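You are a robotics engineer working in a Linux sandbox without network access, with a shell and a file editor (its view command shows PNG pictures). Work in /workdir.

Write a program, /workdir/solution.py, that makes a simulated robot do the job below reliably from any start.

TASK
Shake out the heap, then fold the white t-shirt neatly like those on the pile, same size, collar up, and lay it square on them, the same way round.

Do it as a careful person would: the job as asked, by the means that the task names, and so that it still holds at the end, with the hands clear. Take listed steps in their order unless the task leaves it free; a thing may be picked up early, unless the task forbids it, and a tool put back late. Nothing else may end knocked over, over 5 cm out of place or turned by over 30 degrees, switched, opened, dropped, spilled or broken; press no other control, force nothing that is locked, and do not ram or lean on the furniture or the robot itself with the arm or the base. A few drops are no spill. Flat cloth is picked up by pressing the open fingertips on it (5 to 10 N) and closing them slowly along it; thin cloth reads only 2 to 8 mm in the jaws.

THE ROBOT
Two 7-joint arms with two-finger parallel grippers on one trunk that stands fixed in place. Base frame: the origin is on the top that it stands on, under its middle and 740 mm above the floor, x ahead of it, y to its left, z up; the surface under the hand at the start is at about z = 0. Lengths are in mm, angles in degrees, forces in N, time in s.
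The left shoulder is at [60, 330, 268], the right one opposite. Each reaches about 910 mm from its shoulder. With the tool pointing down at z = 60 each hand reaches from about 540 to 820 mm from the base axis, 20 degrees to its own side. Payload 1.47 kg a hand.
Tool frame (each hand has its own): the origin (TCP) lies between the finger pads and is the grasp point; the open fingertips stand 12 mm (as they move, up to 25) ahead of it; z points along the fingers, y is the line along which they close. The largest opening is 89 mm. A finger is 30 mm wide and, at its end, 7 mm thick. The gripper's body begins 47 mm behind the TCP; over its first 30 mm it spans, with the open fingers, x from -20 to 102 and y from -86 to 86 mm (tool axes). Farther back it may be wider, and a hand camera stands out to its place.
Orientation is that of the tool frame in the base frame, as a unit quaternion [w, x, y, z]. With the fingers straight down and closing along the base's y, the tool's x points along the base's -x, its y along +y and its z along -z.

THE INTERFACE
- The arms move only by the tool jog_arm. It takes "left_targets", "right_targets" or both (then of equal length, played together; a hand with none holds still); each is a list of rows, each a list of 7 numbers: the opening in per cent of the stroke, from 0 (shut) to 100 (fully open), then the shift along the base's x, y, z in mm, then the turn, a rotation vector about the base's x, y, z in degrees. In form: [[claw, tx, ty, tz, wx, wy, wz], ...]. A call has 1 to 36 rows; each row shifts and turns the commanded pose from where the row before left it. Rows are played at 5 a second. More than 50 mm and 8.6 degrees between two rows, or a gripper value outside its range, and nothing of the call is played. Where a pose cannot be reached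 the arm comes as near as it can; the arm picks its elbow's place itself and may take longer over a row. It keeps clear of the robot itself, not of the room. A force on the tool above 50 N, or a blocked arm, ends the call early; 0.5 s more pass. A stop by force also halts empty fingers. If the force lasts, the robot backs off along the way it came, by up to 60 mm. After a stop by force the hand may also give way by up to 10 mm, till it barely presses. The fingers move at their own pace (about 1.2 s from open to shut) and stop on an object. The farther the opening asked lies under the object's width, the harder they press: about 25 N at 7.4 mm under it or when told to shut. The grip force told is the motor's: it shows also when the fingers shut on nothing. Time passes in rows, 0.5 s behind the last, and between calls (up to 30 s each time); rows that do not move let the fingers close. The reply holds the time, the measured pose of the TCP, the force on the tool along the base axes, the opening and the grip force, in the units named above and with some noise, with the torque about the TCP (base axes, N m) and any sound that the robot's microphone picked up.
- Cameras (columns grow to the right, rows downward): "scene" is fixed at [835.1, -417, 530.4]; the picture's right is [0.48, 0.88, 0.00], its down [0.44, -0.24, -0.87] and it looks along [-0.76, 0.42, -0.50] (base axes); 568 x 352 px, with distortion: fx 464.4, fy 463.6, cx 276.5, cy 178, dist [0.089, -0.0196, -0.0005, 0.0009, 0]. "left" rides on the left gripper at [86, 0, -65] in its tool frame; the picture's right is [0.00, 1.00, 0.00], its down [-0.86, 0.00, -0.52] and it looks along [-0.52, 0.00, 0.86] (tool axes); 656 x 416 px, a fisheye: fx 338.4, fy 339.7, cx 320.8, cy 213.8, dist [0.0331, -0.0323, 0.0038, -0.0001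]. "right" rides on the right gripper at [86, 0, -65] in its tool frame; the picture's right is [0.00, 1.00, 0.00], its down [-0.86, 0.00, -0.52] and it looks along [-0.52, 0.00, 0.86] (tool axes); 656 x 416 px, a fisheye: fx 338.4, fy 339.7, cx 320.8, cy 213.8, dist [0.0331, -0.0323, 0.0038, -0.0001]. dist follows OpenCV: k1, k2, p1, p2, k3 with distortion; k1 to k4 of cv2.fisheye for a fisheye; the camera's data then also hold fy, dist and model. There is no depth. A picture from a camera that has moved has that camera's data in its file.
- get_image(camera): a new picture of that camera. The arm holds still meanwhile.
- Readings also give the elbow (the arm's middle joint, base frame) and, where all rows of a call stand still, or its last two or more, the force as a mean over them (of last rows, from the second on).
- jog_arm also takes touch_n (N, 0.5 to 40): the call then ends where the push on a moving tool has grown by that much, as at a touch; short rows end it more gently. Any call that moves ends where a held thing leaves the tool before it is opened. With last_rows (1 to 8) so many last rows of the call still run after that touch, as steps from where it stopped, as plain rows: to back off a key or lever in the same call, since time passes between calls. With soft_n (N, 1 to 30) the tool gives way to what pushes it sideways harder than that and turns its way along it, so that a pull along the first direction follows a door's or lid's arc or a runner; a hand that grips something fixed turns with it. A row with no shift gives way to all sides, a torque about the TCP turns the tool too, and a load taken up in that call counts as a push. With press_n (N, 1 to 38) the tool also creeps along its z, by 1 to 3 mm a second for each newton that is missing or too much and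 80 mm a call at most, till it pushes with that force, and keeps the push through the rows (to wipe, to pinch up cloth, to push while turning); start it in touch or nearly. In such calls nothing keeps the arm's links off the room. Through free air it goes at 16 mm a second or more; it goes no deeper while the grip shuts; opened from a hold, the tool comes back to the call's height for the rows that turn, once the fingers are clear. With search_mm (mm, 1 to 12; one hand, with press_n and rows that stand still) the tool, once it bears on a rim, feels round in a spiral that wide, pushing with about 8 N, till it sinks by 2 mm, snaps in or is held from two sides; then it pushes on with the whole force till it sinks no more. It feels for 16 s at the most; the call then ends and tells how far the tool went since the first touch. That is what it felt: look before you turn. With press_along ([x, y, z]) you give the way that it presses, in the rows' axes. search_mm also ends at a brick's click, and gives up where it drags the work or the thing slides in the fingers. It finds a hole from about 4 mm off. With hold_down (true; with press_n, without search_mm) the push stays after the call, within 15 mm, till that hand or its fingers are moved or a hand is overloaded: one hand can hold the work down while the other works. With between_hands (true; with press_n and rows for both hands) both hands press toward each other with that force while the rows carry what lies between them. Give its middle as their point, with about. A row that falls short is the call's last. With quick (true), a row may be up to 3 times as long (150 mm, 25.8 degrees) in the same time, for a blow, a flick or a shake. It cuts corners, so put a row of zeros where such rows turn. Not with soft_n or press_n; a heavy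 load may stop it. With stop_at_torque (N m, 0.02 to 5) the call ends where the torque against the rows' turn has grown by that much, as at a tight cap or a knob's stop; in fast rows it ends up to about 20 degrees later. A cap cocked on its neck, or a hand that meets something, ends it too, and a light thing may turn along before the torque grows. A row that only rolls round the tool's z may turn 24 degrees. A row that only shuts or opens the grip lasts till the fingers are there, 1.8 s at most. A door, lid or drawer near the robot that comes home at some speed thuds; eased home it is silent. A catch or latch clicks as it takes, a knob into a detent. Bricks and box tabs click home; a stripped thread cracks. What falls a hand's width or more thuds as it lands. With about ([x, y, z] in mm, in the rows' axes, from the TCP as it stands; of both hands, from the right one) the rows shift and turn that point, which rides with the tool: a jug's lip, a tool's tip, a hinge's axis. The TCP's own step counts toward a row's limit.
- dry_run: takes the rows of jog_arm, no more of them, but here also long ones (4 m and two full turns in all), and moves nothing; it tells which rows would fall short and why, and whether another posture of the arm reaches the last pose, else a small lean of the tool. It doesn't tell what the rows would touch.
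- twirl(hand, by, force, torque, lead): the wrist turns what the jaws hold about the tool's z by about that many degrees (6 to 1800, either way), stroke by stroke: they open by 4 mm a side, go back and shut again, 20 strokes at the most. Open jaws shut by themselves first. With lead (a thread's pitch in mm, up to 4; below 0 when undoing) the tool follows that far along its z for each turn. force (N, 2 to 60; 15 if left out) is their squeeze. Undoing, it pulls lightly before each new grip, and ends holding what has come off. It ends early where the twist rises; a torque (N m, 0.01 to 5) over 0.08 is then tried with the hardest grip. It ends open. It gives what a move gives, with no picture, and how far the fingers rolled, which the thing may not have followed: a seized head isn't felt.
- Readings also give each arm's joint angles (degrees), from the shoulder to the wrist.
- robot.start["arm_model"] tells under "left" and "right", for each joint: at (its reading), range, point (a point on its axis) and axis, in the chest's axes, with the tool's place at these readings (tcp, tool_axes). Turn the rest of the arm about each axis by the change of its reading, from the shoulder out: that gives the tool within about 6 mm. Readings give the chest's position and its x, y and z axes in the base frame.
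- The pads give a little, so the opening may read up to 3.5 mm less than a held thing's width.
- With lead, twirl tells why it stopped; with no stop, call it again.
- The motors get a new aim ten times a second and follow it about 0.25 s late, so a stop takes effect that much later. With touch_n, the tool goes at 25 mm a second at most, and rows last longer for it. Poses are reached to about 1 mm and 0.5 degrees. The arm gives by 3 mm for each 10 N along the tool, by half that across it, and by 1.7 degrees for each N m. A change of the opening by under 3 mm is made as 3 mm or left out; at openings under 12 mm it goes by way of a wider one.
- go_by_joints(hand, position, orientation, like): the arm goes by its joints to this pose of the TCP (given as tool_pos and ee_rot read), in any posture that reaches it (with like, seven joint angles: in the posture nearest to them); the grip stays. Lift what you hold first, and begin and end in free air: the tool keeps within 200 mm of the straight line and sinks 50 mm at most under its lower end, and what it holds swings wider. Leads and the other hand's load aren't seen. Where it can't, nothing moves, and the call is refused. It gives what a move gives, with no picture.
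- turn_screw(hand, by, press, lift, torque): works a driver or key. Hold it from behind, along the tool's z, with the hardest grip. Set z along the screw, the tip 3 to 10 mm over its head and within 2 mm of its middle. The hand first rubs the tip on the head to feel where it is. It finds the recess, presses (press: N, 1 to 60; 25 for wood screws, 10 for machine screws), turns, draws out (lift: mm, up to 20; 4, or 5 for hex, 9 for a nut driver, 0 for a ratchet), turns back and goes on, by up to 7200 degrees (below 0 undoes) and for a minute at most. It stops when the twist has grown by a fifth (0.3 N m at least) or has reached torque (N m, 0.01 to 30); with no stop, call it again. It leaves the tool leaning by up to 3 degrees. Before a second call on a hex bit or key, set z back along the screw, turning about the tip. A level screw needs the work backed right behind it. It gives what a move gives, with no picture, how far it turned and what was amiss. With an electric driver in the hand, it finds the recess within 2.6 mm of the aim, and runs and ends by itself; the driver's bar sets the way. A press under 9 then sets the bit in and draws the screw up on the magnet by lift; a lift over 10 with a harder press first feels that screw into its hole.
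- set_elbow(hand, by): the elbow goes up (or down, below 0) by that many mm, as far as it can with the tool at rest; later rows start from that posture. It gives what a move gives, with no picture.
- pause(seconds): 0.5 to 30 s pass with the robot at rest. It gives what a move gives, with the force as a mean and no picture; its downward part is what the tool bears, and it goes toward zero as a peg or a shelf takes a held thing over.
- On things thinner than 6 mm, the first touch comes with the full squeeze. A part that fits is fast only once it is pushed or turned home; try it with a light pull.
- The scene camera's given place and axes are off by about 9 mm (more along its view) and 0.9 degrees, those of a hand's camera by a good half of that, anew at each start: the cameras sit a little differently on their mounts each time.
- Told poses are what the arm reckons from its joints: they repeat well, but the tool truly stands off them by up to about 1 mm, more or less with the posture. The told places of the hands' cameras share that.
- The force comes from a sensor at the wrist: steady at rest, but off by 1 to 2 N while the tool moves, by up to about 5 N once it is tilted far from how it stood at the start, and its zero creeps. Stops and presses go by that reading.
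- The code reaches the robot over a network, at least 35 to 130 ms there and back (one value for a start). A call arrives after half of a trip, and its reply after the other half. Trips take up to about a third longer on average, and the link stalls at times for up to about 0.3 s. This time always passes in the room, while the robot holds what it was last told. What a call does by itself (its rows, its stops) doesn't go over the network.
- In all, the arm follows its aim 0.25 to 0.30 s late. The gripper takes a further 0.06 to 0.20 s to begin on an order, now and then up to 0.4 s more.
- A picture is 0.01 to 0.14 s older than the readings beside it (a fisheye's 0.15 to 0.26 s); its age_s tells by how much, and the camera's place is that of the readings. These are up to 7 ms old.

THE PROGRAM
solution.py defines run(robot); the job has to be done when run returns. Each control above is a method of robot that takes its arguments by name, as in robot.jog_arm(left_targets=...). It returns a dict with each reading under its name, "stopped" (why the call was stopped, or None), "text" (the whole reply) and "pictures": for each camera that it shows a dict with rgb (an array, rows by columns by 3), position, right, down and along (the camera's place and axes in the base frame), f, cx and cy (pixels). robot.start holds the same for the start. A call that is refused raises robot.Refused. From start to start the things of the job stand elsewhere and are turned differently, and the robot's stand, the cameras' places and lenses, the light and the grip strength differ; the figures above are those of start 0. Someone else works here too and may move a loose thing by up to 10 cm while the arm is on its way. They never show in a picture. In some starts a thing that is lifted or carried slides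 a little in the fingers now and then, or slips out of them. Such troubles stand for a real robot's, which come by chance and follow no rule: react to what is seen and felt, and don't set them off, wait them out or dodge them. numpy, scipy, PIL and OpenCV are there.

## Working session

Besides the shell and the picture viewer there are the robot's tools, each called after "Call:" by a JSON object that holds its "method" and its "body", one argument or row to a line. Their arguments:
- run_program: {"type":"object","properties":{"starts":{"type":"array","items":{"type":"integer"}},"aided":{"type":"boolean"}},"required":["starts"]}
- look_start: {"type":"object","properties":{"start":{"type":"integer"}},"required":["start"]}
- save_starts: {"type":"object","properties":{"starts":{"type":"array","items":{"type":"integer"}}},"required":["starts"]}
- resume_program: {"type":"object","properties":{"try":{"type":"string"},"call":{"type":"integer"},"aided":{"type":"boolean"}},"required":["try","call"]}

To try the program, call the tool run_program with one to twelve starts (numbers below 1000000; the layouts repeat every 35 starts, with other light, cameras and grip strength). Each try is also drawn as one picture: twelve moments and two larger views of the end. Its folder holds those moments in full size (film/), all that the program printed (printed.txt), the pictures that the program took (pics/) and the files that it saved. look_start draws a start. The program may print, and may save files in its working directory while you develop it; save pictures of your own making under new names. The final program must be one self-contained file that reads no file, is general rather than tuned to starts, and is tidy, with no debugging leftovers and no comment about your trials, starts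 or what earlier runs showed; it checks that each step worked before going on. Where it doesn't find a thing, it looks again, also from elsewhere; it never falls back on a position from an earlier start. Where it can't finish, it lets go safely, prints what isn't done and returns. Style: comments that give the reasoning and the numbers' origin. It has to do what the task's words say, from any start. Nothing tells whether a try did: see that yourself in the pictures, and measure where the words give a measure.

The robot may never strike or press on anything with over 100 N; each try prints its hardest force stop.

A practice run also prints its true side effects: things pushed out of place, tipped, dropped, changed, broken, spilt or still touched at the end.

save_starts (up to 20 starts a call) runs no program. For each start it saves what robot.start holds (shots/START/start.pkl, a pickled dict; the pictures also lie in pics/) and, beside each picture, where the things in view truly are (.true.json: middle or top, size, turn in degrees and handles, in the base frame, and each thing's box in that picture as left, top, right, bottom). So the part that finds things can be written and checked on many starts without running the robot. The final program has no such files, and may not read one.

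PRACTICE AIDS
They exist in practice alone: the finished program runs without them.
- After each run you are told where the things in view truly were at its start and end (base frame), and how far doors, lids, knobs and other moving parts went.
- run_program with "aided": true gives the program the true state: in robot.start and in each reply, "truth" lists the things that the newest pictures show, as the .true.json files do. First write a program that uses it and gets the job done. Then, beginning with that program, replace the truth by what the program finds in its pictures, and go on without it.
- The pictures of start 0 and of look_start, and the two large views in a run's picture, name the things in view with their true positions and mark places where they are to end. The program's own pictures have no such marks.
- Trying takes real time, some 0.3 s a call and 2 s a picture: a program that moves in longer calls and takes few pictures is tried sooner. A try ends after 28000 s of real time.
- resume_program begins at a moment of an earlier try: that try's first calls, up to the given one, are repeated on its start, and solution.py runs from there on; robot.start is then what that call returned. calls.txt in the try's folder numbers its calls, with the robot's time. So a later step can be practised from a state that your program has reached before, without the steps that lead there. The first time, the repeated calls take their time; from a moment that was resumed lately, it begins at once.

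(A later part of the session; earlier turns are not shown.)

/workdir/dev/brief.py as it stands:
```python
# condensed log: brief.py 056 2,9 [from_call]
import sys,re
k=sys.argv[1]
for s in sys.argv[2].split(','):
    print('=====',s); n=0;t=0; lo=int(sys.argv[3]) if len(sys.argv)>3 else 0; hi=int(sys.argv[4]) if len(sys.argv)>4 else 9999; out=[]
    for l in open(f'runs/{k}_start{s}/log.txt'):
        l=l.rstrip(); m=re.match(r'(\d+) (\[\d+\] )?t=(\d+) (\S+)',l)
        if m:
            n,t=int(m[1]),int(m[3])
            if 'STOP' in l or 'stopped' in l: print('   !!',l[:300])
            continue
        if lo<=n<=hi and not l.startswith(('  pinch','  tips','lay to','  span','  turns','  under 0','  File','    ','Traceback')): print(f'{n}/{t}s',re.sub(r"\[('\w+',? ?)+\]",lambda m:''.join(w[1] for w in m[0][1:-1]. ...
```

```bash
cd /workdir; R=$(ls -d runs/067_*168*); ls $R | head; grep -n -m3 -B8 -A3 "TROUBLE" $R/log.txt | cut -c1-330 | head -40; cat dev/logp.py; cat dev/fin2.py; cat dev/cam.py | head -40
```

```text
calls.txt
film
film.png
log.txt
looks.pkl
pics
printed.txt
room.pkl
solution.py
133-  by hem_laying True turns True
134-lay to [576,156] 20.0
135-  pinch -53.22 ('l', [199, 234, 42, 92, 0, 14]) ('r', [75, -43, 42, 222, -21, -19])
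136-107 [1047] t=310 go_by_joints<travel L[199,234,130,92,0,14] w88.8 F[-1,0,0] e7 R[322,-147,520,215,4,3] w31.2 F[0,0,0] e1 
137-108 [1049] t=312 go_by_joints<travel L[199,234,130,92,0,14] w88.8 F[0,1,0] e7 R[157,-78,259,220,-13,-16] w31.2 F[0,0,0] e2 
138-109 [1050] t=313 go_by_joints<travel L[199,234,130,92,0,14] w88.8 F[0,0,0] e7 R[75,-43,129,222,-21,-25] w31.2 F[0,0,0] e0 
139-110 [1051] t=315 pinch<lay L[199,234,130,92,0,14] w43.9 F[-1,0,0] e7 R[75,-42,130,222,-21,-25] w43.9 F[0,0,0] e0 
140-111 [1054] t=316 pinch<lay L[199,233,42,92,-1,14] w43.9 F[-1,1,-1] e8 R[75,-44,64,222,-21,-20] w43.9 F[0,0,0] e3  right hand out of reach, approached as far as the arm can: row 2 (row 2: the arm
141:TROUBLE != turns
142-           ~~~~~~~~^^^^^^^^^^^^^
143-  File "solution.py", line 1770, in lay
144-    hands = self.pinch(plan)
--
164-  by hem_laying True turns True
165-lay to [576,156] 20.0
166-  pinch -102.37 ('l', [200, 238, 42, 92, 0, 14]) ('r', [75, -42, 42, 222, -21, -19])
167-119 [1072] t=329 go_by_joints<travel L[200,238,129,92,0,14] w88.8 F[0,0,0] e6 R[322,-147,520,215,4,3] w43.9 F[0,0,0] e0 
168-120 [1073] t=331 go_by_joints<travel L[200,238,130,92,0,14] w88.8 F[0,0,0] e6 R[157,-77,260,220,-13,-15] w43.9 F[0,0,0] e2 
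169-121 [1074] t=332 go_by_joints<travel L[200,238,130,92,0,14] w88.8 F[0,0,0] e7 R[74,-43,130,222,-21,-25] w43.9 F[0,0,0] e1 
170-122 [1075] t=334 pinch<lay L[200,238,130,92,0,14] w44.4 F[0,0,0] e7 R[75,-43,130,222,-21,-25] w43.9 F[0,0,0] e0 
171-123 [1077] t=335 pinch<lay L[199,238,42,92,-1,14] w44.4 F[-1,0,0] e7 R[75,-42,64,222,-21,-20] w43.9 F[0,0,0] e4  right hand out of reach, approached as far as the arm can: row 2 (row 2: the arm
172:TROUBLE != turns
173-           ~~~~~~~~^^^^^^^^^^^^^
174-  File "solution.py", line 1770, in lay
175-    hands = self.pinch(plan)
--
195-  by hem_laying True turns True
196-lay to [576,156] 20.0
197-  pinch -144.49 ('l', [200, 239, 42, 92, 0, 14]) ('r', [75, -43, 42, 222, -21, -19])
198-131 [1098] t=348 go_by_joints<travel L[200,239,130,92,-1,14] w88.8 F[0,0,0] e5 R[322,-146,520,215,4,3] w43.9 F[0,1,0] e1 
199-132 [1100] t=349 go_by_joints<travel L[200,239,130,92,0,14] w88.8 F[0,0,0] e5 R[157,-77,260,220,-12,-16] w43.9 F[0,0,0] e2 
200-133 [1101] t=350 go_by_joints<travel L[200,239,130,92,0,14] w88.8 F[0,0,0] e5 R[75,-43,130,222,-21,-25] w43.9 F[0,1,0] e1 
201-134 [1102] t=352 pinch<lay L[200,239,130,92,0,14] w43.9 F[0,0,0] e6 R[75,-43,130,222,-21,-25] w43.9 F[0,0,0] e1 
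202-135 [1104] t=353 pinch<lay L[200,238,42,92,-1,14] w43.9 F[-1,0,0] e7 R[76,-43,63,222,-21,-20] w43.9 F[0,0,0] e4  right hand out of reach, approached as far as the arm can: row 2 (row 2: the arm
203:TROUBLE != turns
204-           ~~~~~~~~^^^^^^^^^^^^^
205-  File "solution.py", line 1770, in lay
206-    hands = self.pinch(plan)


# ---- development only: log of calls with truth
import time as _time, pickle as _pickle
_T0 = _time.time(); _LOG = open('log.txt', 'w'); TRUTH = {}; _N = [0]; _SAVED = []
def _i(v): return str([round(float(x)) for x in np.nan_to_num(np.ravel(v), posinf=9999, neginf=-9999)]).replace(' ', '')
def say(*a): print(*[_i(x) if isinstance(x, np.ndarray) else (round(x, 2) if isinstance(x, float) else x) for x in a], file=_LOG, flush=True)
def _truth(r):
    for t in r.get('truth', []): TRUTH[t['name'].split()[-2] if 'shirt' in t['name'] else t['name']] = t
_call = Arms.call
def _logged(self, control, **k):
    import inspect
    if not _N[0]: _truth(self.robot.start)
    who = [f.function for f in inspect.stack()[1:7] if f.function not in ('jog', 'move', 'call', 'set_claws', 'picture', 'run', '<module>')][:2]
    try: r = _call(self, control, **k)
    except Exception as e:
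        say('REFUSED', control, who, str(e)[:300]); raise
    _N[0] += 1; _truth(r); R = self.reading
    if control == 'get_image':
        W = TRUTH.get('white')
        say(f"{_N[0]} t={R['time']:.0f} pic {k['camera']}", *(['own', _i(W['own_corners'][0]), _i(W['own_corners'][1]), _i(W['own_corners'][2]), _i(W['own_corners'][3]), 'neck', _i(W['neck']), 'top', W['top_z']] if W and 'own_corners' in W else []))
        _SAVED.append(dict(n=_N[0], cam=k['camera'], truth=dict(TRUTH), poses=self.poses()))
        _pickle.dump(_SAVED, open('looks.pkl', 'wb'))
    else:
        say(f"{_N[0]} [{_time.time()-_T0:.0f}] t={R['time']:.0f} {'<'.join(who)}", *[f"{h[0].upper()}{_i(self.pose(h))} w{R[h+'_width']} F{_i(R[h+'_contact_force'])} e{norm(elbow_up(h,self.pose(h)[None])[0][0]-R[h+'_elbow']):.0f}" for h in HANDS], r['stopped'] or '', *[l[:80] for l in r['text'].split('\n') if 'out of reach' in l])
    return r
Arms.call = _logged

_shot = Job.shot
def _shot2(self, hand):
    s = _shot(self, hand); _SAVED[-1]['mount'] = self.mount[hand].copy(); _pickle.dump(_SAVED, open('looks.pkl', 'wb')); return s
Job.shot = _shot2

_survey = Job.survey
def _survey2(self):
    _survey(self); R = self.room; P = R.pile; G = TRUTH.get('grey')
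    _pickle.dump(dict(eye=self.eye, mount=self.mount[self.eye].tolist(), table=np.packbits(R.table).tobytes(), basket=np.packbits(R.off_basket < 0).tobytes(), walls=[(o.tolist(), float(d)) for o, d in R.walls],
        pile=(P.frame.origin.tolist(), P.frame.angle, float(P.width), float(P.length), P.ink.tolist(), float(P.light))), open('room.pkl', 'wb'))
    say('surveyed', P.frame.origin, P.frame.angle, float(P.width), float(P.length), *(['err', P.frame.origin - G['centre'][:2], float(wrap(P.frame.angle - G['yaw'] - 90))] if G else []), 'walls', [(round(float(angle_of(o))), round(d)) for o, d in R.walls])
Job.survey = _survey2
# un-aided results: fin2.py 066 117:424,-369,90 ...   (grey's true middle and turn from the run's reply)
import sys; sys.path.insert(0,'/workdir/dev')
from off import *; from fin import local
ims=[]
for a in sys.argv[2:]:
    s,t=a.split(':'); x,y,yaw=map(float,t.split(',')); run=f'/workdir/runs/{sys.argv[1]}_start{s}'; F=S.Frame([x,y],yaw+90)
    if os.path.exists(run+'/looks.pkl'): shot=looks(run)[-1]['shot']
    else:
        from unl import last_shot; shot=last_shot(run)
    im,to=local(shot,F,56,160,1.2)
    cv2.polylines(im,[to(F.at(np.array([-1,1,1,-1])*107.5,np.array([-1,-1,1,1])*122))],True,(0,0,255),1); cv2.putText(im,s,(2,14),0,.5,(0,255,255),1); ims.append(im)
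sheet(ims,5,'/workdir/out/a.png')
import numpy as np, cv2, json, pickle
def load(png):
    d=json.load(open(png[:-4]+'.json')); d['rgb']=cv2.imread(png)[:,:,::-1].copy()
    for k in ['position','right','down','along','dist']: d[k]=np.array(d[k],float)
    return d
def project(p,P):
    P=np.asarray(P,float); D=P-np.asarray(p['position'])
    x,y,z=D@np.asarray(p['right']),D@np.asarray(p['down']),D@np.asarray(p['along'])
    k=p['dist']
    if p['model']=='fisheye':
        r=np.hypot(x,y)+1e-9; t=np.arctan2(r,z); t2=t*t
        td=t*(1+t2*(k[0]+t2*(k[1]+t2*(k[2]+t2*k[3]))))
        u,v=x/r*td,y/r*td; ok=t<1.15
    else:
        zz=np.maximum(z,1e-3); a,b=x/zz,y/zz; r2=a*a+b*b; s=1+r2*(k[0]+r2*(k[1]+r2*k[4]))
        u=a*s+2*k[2]*a*b+k[3]*(r2+2*a*a); v=b*s+k[2]*(r2+2*b*b)+2*k[3]*a*b; ok=(z>0)&(r2<1)
    return np.stack([np.where(ok,p['f']*u+p['cx'],-1e4),np.where(ok,p['fy']*v+p['cy'],-1e4)],-1)
def top(p,x0=-200,x1=900,y0=-900,y1=900,res=2,z=0):
    # rows: x increasing downward, cols: y increasing to right (as hand cameras)
    X,Y=np.meshgrid(np.arange(x0,x1,res),np.arange(y0,y1,res),indexing='ij')
    uv=project(p,np.stack([X,Y,np.full(X.shape,z)],-1)).astype(np.float32)
    im=cv2.remap(p['rgb'],uv[...,0],uv[...,1],cv2.INTER_LINEAR)
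    h,w=p['rgb'].shape[:2]
    ok=(uv[...,0]>=0)&(uv[...,0]<w-1)&(uv[...,1]>=0)&(uv[...,1]<h-1)
    return im,ok
def grid(im,x0=-200,x1=900,y0=-900,y1=900,res=2,step=100):
    im=im.copy()
    for x in range(-(-x0//step)*step,x1,step):
        cv2.putText(im,str(x),(2,int((x-x0)/res)),0,0.35,(255,255,0),1)
        for y in range(-(-y0//step)*step,y1,step):
            cv2.circle(im,(int((y-y0)/res),int((x-x0)/res)),1,(255,255,0),-1)
    for y in range(-(-y0//step)*step,y1,step): cv2.putText(im,str(y),(int((y-y0)/res)-10,10),0,0.35,(255,255,0),1)
    return im
```

```bash
cd /workdir; grep -h -E "^  off" runs/06[67]_*/log.txt | cut -c1-200; python3 dev/brief.py 067 170 | tail -50; python3 dev/brief.py 067 149 | tail -60
```

```text
  off [2,19,-13,27] turn 6.53 [-6,-18]
  off [-3,-2,-2,8] turn 0.32 [0,-7]
  off [13,-4,7,0] turn -1.37 [8,2]
  off [19,4,-5,12] turn -0.54 [7,-12]
  off [4,1,20,-21] turn -0.3 [4,18]
  off [3,2,12,-15] turn -0.86 [1,14]
  off [7,13,17,-6] turn 0.62 [-2,10]
  off [-4,22,8,1] turn 3.72 [-9,3]
  off [4,20,15,-9] turn 3.15 [-4,11]
  off [11,5,-10,13] turn -3.79 [1,-19]
  off [8,0,4,-1] turn -2.08 [8,-1]
  off [10,7,16,-11] turn -1.82 [-1,13]
  off [5,5,-8,12] turn 1.5 [2,-11]
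  off [5,4,-9,4,6,2,-8,4] turn 0.58 [0,-8] -0.82
  off [8,-5,-12,15,14,3,-14,16] turn -4.24 [10,-17] -4.09
  off [17,-9,14,-24,16,-4,19,-22] turn -4.39 [11,17] -3.68
  off [20,-10,18,-38,18,-6,19,-36] turn -4.7 [13,29] -3.68
  off [3,4,-14,6,3,9,-11,10] turn 4.5 [-1,-11] 5.31
  off [-1,9,2,-6,-3,10,1,-4] turn -0.06 [-5,3] 2.05
  off [6,-8,-6,10,7,-1,-3,10] turn -4.54 [7,-8] -4.09
  off [6,2,-14,13,8,0,-14,14] turn 3.95 [-1,-14] 2.86
  off [-4,14,-9,3,-6,14,-3,2] turn 0.74 [-8,-8] 1.64
  off [4,-5,4,-16,2,-5,10,-17] turn 0.22 [4,9] -0.82
  off [-15,21,-18,14,-16,27,-18,15] turn 7.08 [-16,-16] 4.9
  off [-6,2,14,-22,-7,3,16,-21] turn -3.43 [-3,18] -1.23
  off [-3,8,-11,14,-1,14,-14,16] turn 0.86 [-7,-17] 2.86
181/460s stack -33.6 -23.65
196/501s   folded [298,70] 321.92 204.0 235.0 ends [125,115] ink 402 [13,-40] widths [204,206,205,207,204,201,195,189,170]
196/501s   p67 205.0 241.0 box [210,246] out [2,3,5,0] fill 0.91 rough 17.91
198/505s stack -3.74 -3.74
212/536s   folded [304,61] 326.31 204.0 230.0 ends [117,112] ink 388 [11,-37] widths [199,204,204,205,205,202,196,197,189]
212/536s   p67 204.0 231.8 box [207,240] out [1,2,7,1] fill 0.93 rough 20.15
214/539s stack -5.82 -5.82
228/569s   folded [309,52] 329.59 205.0 224.0 ends [117,105] ink 375 [10,-32] widths [199,206,206,207,205,204,198,195,193]
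228/569s   p67 206.0 228.6 box [208,236] out [1,1,6,1] fill 0.92 rough 22.29
230/573s stack -3.76 -3.76
244/609s   under 8
244/609s   folded [301,440] -35.94 210.0 225.0 ends [128,101] ink 424 [8,-29] widths [211,211,210,214,210,205,203,198,170]
244/609s   p67 210.8 231.0 box [216,241] out [3,2,8,1] fill 0.89 rough 11.65
244/609s   off [-15,21,-18,14,-16,27,-18,15] turn 7.08 [-16,-16] 4.9
244/609s TROUBLE Traceback (most recent call last):
244/609s <run_path>.Trouble: it does not lie square on the pile
244/609s 
248/616s state 0.57 []
268/657s state 0.55 d
287/714s state 0.69 ds
306/766s state 0.64 dss
325/836s state 0.98 dsss
325/836s hem [495,77] 126.16 face_up None ink 79 5 11
325/836s   by hem_laying True turns True
343/879s state 0.99 dsssh
343/879s    flat? 7.05 9.28 -3.41 [-12,1]
343/879s hem [240,-180] 58.83 face_up True ink 381 5 11
343/879s   by hem_laying True turns True
364/928s state 0.97 dssshh
364/928s    flat? 9.92 13.33 -16.6 [-1,-17]
364/928s hem [223,-184] 56.97 face_up False ink 0 5 11
364/928s   by hem_laying True turns False
385/973s state 0.94 dssshhh
385/973s    flat? 7.61 21.3 8.89 [0,-8]
385/973s hem [223,-194] 61.66 face_up False ink 0 5 11
385/973s   by hem_laying True turns False
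404/1018s state 0.96 dssshhhh
404/1018s    flat? 7.77 17.44 6.71 [3,-8]
404/1018s   ease -15.78 best -14.73
405/1018s flap 1 [229,383,170,37] 95.5
420/1054s one flap: stray 11.0 neck 11.74 other side [171,171]
420/1054s flap -1 [197,335,165,27] 92.56
435/1088s strip [176,185,190,186,186,184,181,183,183] neck 6.29 len 478.89
452/1124s   folded [422,159] 65.82 191.0 241.0 ends [122,130] ink 0  widths [186,184,185,190,194,192,194,182,172]
468/1162s   folded [402,105] 245.99 190.0 227.0 ends [118,114] ink 371 [0,-36] widths [176,175,177,185,190,194,198,199,175]
468/1162s   p67 193.0 229.0 box [199,244] out [4,3,14,1] fill 0.88 rough 26.78
470/1165s stack -20.13 -20.13
484/1203s   folded [333,431] -44.4 202.0 228.0 ends [104,118] ink 437 [0,-38] widths [192,193,199,202,207,204,199,200,180]
484/1203s   p67 203.0 231.0 box [207,239] out [2,2,4,4] fill 0.91 rough 13.12
484/1203s   off [-6,2,14,-22,-7,3,16,-21] turn -3.43 [-3,18] -1.23
182/416s   folded [426,133] 76.59 199.0 239.0 ends [121,135] ink 0  widths [199,198,199,198,198,199,199,195,200]
199/452s   folded [451,221] 261.81 205.0 240.0 ends [123,130] ink 312 [-7,-42] widths [195,194,195,199,205,205,209,213,213]
199/452s   p67 207.0 241.0 box [216,255] out [2,7,12,1] fill 0.9 rough 22.45
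201/456s stack -9.38 -9.38
217/496s   folded [465,-494] 166.39 205.0 228.0 ends [120,127] ink 394 [-8,-31] widths [207,205,201,204,205,207,209,213,211]
217/496s   p67 208.0 234.0 box [219,244] out [3,8,9,1] fill 0.9 rough 13.34
217/496s   off [8,-5,-12,15,14,3,-14,16] turn -4.24 [10,-17] -4.09
232/532s   folded [431,-490] 166.24 211.0 221.0 ends [120,117] ink 395 [-12,-34] widths [209,211,213,213,213,207,208,212,203]
232/532s   p67 212.0 227.0 box [216,232] out [2,2,4,1] fill 0.93 rough 15.92
232/532s   off [17,-9,14,-24,16,-4,19,-22] turn -4.39 [11,17] -3.68
247/562s   folded [420,-491] 165.94 211.0 214.0 ends [103,107] ink 389 [-11,-22] widths [207,211,211,217,217,209,210,211,179]
247/562s   p67 213.0 215.0 box [218,223] out [3,3,6,2] fill 0.93 rough 10.82
247/562s   off [20,-10,18,-38,18,-6,19,-36] turn -4.7 [13,29] -3.68
247/562s TROUBLE Traceback (most recent call last):
247/562s <run_path>.Trouble: it does not lie square on the pile
247/562s 
251/569s state 0.59 []
267/604s state 0.53 d
283/642s state 0.76 ds
300/684s state 0.61 dss
317/724s state 0.62 dsss
334/764s state 0.99 dssss
334/764s hem [506,112] 170.87 face_up None ink 0 22 24
334/764s   by hem_laying True turns True
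353/810s state 0.99 dssssh
353/810s    flat? 9.64 10.99 15.49 [0,-20]
353/810s hem [312,-234] 69.4 face_up False ink 0 22 24
353/810s   by hem_laying True turns False
371/851s state 0.99 dsssshh
371/851s    flat? 7.65 9.38 14.13 [-1,-8]
371/851s   ease -8.76 best 1.22
372/851s flap 1 [212,335,171,21] 96.5
386/884s one flap: stray 5.0 neck 9.11 other side [158,165]
386/884s flap -1 [207,335,152,10] 94.22
400/915s strip [200,204,201,197,192,193,190,193,192] neck -2.27 len 484.9
417/948s   folded [433,145] 72.59 206.0 239.0 ends [123,136] ink 0  widths [199,202,205,206,207,208,208,204,202]
434/984s   folded [472,236] 258.22 206.0 236.0 ends [130,126] ink 263 [-6,-40] widths [197,189,194,198,206,208,209,213,209]
434/984s   p67 207.8 240.4 box [221,253] out [9,4,10,3] fill 0.87 rough 20.23
436/988s stack -9.26 -9.26
451/1020s   folded [465,226] 264.23 202.0 228.0 ends [122,122] ink 297 [-8,-35] widths [198,193,194,196,204,204,210,208,206]
451/1020s   p67 205.8 233.6 box [213,244] out [4,3,7,3] fill 0.9 rough 23.18
453/1024s stack -7.9 -7.9
472/1068s   folded [461,-487] 173.43 211.0 223.0 ends [130,109] ink 407 [-12,-40] widths [200,203,207,211,213,210,206,209,207]
472/1068s   p67 212.0 228.6 box [216,246] out [2,2,17,1] fill 0.89 rough 17.69
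472/1068s   off [3,4,-14,6,3,9,-11,10] turn 4.5 [-1,-11] 5.31
472/1068s TROUBLE Traceback (most recent call last):
472/1068s <run_path>.Trouble: something sticks out
472/1068s 
476/1075s state 0.6 []
492/1111s state 0.4 d
509/1152s state 0.77 ds
526/1195s state 0.64 dss
544/1239s state 0.7 dsss
564/1285s state 0.64 dssss
582/1324s state 0.99 dsssss
582/1324s hem [529,120] 169.86 face_up None ink 1 22 24
582/1324s   by hem_laying True turns True
597/1359s STOP Traceback (most recent call last):
597/1359s <run_path>.GiveUp: dev cut
597/1359s 
```

```bash
cd /workdir; R=$(ls -d runs/067_*149*); grep -n "surveyed" $R/log.txt; awk '/^199 t=/,/^248 /' $R/log.txt | cut -c1-210 | grep -v travel; head -5 $R/calls.txt; cat $R/printed.txt
```

```text
19:surveyed [449,-484] 169.31 202.0 225.0 walls [(-180, 121), (180, 132)]
199 t=452 pic right
  folded [451,221] 261.81 205.0 240.0 ends [123,130] ink 312 [-7,-42] widths [195,194,195,199,205,205,209,213,213]
  p67 207.0 241.0 box [216,255] out [2,7,12,1] fill 0.9 rough 22.45
201 t=456 pic right
stack -9.38 -9.38
  pinch -9.38 ('l', [353, 137, 48, 172, 16, 10]) ('r', [521, 116, 48, 172, 2, 12])
204 [1781] t=464 pinch<carry_folded L[339,138,136,172,16,10] w81.5 F[0,1,0] e13 R[536,115,136,172,2,12] w82.1 F[0,-1,0] e2 
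205 [1782] t=465 pinch<carry_folded L[353,137,48,172,16,10] w81.5 F[0,1,0] e4 R[521,115,48,172,2,12] w82.1 F[1,-1,0] e3 
206 [1789] t=467 pinch<carry_folded L[354,136,29,172,16,10] w81.5 F[-1,1,0] e1 R[521,115,26,172,2,12] w82.1 F[1,-1,1] e5 
207 [1802] t=469 pinch<carry_folded L[354,134,26,171,16,9] w82.9 F[-3,-1,6] e2 R[521,115,23,172,2,12] w83.2 F[-2,-3,7] e4 
208 [1832] t=472 pinch<carry_folded L[355,136,33,172,16,10] w8.1 F[0,3,8] e2 R[523,120,32,172,2,13] w8.9 F[-1,0,7] e5 
209 [1883] t=480 carry<carry_folded L[520,-409,287,79,28,-46] w7.3 F[0,-1,-1] e26 R[491,-582,283,80,11,-2] w7.3 F[0,1,0] e14 
210 [1901] t=482 carry<carry_folded L[465,-399,177,79,18,-32] w7.3 F[0,0,0] e26 R[436,-569,180,79,12,-2] w7.3 F[1,-1,0] e34 
211 [1915] t=484 carry<carry_folded L[405,-389,85,79,-7,-38] w7.3 F[0,0,2] e71 R[380,-558,84,79,-13,-1] w7.3 F[0,0,3] e24 
212 [1931] t=487 let_go<carry_folded L[403,-389,86,79,-7,-38] w31.3 F[0,0,0] e71 R[380,-558,83,79,-13,-1] w31.3 F[0,0,0] e24 
213 [1938] t=488 let_go<carry_folded L[358,-381,180,79,-7,-38] w31.3 F[0,0,0] e77 R[335,-550,179,79,-13,-1] w31.3 F[1,-1,0] e34 
216 [1942] t=496 hold_eye<view L[380,330,520,180,5,0] w31.3 F[0,0,0] e2 R[421,-482,481,180,25,0] w88.8 F[0,-2,0] e7 
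217 t=496 pic right
  under 0
  folded [465,-494] 166.39 205.0 228.0 ends [120,127] ink 394 [-8,-31] widths [207,205,201,204,205,207,209,213,211]
  p67 208.0 234.0 box [219,244] out [3,8,9,1] fill 0.9 rough 13.34
  off [8,-5,-12,15,14,3,-14,16] turn -4.24 [10,-17] -4.09
  pinch -31.7 ('l', [388, -388, 88, 86, 2, -28]) ('r', [350, -553, 88, 76, 4, -1])
221 [1950] t=506 pinch<carry_folded L[392,-374,176,86,2,-28] w71.3 F[0,0,0] e2 R[347,-568,177,76,4,-1] w70.7 F[0,-1,0] e1 
222 [1952] t=508 pinch<carry_folded L[387,-388,88,86,2,-28] w71.3 F[0,0,0] e6 R[350,-552,88,77,4,-1] w70.7 F[0,-1,0] e1 
223 [1959] t=510 pinch<carry_folded L[387,-389,67,86,2,-28] w71.3 F[0,0,2] e7 R[350,-553,68,76,4,-1] w70.7 F[0,-1,1] e0 
224 [1971] t=512 pinch<carry_folded L[388,-389,65,86,3,-28] w72.1 F[0,1,7] e6 R[351,-554,64,76,4,-1] w71.6 F[1,-1,6] e1 
225 [2014] t=515 pinch<carry_folded L[390,-390,74,86,3,-29] w8.9 F[2,-1,7] e6 R[353,-555,74,76,5,-2] w8.1 F[3,-2,8] e0 
226 [2050] t=521 carry<carry_folded L[406,-389,80,89,-19,-39] w8.1 F[0,0,5] e29 R[373,-555,80,80,-17,-2] w7.3 F[0,0,5] e1 
227 [2064] t=523 let_go<carry_folded L[406,-389,82,89,-19,-39] w31.3 F[-1,-1,3] e29 R[373,-555,81,80,-17,-2] w31.3 F[-1,-1,2] e2 
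228 [2075] t=525 let_go<carry_folded L[361,-380,170,89,-19,-38] w31.3 F[0,0,0] e41 R[329,-547,172,80,-17,-2] w31.3 F[0,-1,0] e3 
231 [2080] t=532 hold_eye<view L[380,330,520,180,5,0] w31.3 F[0,0,0] e1 R[421,-482,480,180,25,0] w88.8 F[0,-1,1] e8 
232 t=532 pic right
  under 0
  folded [431,-490] 166.24 211.0 221.0 ends [120,117] ink 395 [-12,-34] widths [209,211,213,213,213,207,208,212,203]
  p67 212.0 227.0 box [216,232] out [2,2,4,1] fill 0.93 rough 15.92
  off [17,-9,14,-24,16,-4,19,-22] turn -4.39 [11,17] -3.68
  pinch -16.06 ('l', [359, -383, 88, 76, 1, -15]) ('r', [316, -552, 88, 76, 4, -1])
236 [2088] t=541 pinch<carry_folded L[363,-368,176,76,3,-20] w64.0 F[0,0,0] e3 R[313,-567,176,76,4,-1] w64.8 F[0,-1,1] e0 
237 [2090] t=543 pinch<carry_folded L[359,-384,88,76,1,-15] w64.0 F[0,0,0] e1 R[316,-552,88,76,4,-1] w64.8 F[0,-1,1] e1 
238 [2101] t=545 pinch<carry_folded L[360,-384,67,76,1,-14] w64.5 F[0,1,2] e2 R[316,-552,69,76,4,-1] w64.8 F[0,-1,2] e1 
239 [2114] t=547 pinch<carry_folded L[361,-385,65,76,1,-15] w65.1 F[0,0,6] e2 R[317,-554,66,76,4,-1] w65.6 F[0,-1,6] e1 
240 [2136] t=550 pinch<carry_folded L[360,-384,73,76,1,-15] w8.1 F[-1,2,9] e2 R[318,-554,73,76,4,-1] w4.1 F[1,-2,7] e1 
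241 [2157] t=552 pinch<carry_folded L[361,-384,75,76,1,-15] w31.6 F[0,0,1] e2 R[318,-553,74,76,4,-1] w30.8 F[-1,-1,2] e1 
242 [2163] t=554 rise<pinch L[360,-383,124,76,3,-20] w31.6 F[0,0,0] e4 R[316,-552,129,76,4,-1] w30.8 F[0,-1,1] e0 
246 [2171] t=562 hold_eye<view L[380,330,520,180,5,0] w31.6 F[0,1,0] e0 R[420,-482,480,180,25,0] w88.8 F[0,-1,0] e8 
247 t=562 pic right
  under 0
  folded [420,-491] 165.94 211.0 214.0 ends [103,107] ink 389 [-11,-22] widths [207,211,211,217,217,209,210,211,179]
  p67 213.0 215.0 box [218,223] out [3,3,6,2] fill 0.93 rough 10.82
  off [20,-10,18,-38,18,-6,19,-36] turn -4.7 [13,29] -3.68
TROUBLE Traceback (most recent call last):
  File "solution.py", line 2047, in run
    faults = job.attempt()
  File "solution.py", line 2035, in attempt
    self.insist(faults)
    ~~~~~~~~~~~^^^^^^^^
  File "solution.py", line 1741, in insist
    raise Trouble(", ".join(faults))
<run_path>.Trouble: it does not lie square on the pile

248 [2174] t=564 set_down<_run_code L[380,330,520,180,5,0] w44.3 F[0,0,0] e0 R[420,-483,480,180,25,0] w44.3 F[0,-1,1] e8 
1 4.5 s go_by_joints
2 8.7 s go_by_joints
3 8.9 s get_image
4 9.0 s get_image
5 12.3 s go_by_joints
Starting over: it does not lie square on the pile
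Starting over: something sticks out
Not done: the shirt is not folded on the pile (dev cut).
```

```bash
cd /workdir; R=$(ls -d runs/067_*168*); ls $R/film | head -20; python3 - <<'E'
import cv2,glob
R=glob.glob('/workdir/runs/067_*168*')[0]
f=sorted(glob.glob(R+'/film/*.png'))
ims=[cv2.imread(x) for x in (f[-4],f[-1])]
print([i.shape for i in ims])
h=min(i.shape[0] for i in ims)
import numpy as np
cv2.imwrite('/workdir/out/a.png',np.hstack([cv2.resize(i,(int(i.shape[1]*520/i.shape[0]),520)) for i in ims]))
E
```

```text
00_0s.png
01_18s.png
02_44s.png
03_63s.png
04_89s.png
05_123s.png
06_184s.png
07_218s.png
08_310s.png
09_368s.png
10_457s.png
11_531s.png
[(400, 640, 3), (400, 640, 3)]
```

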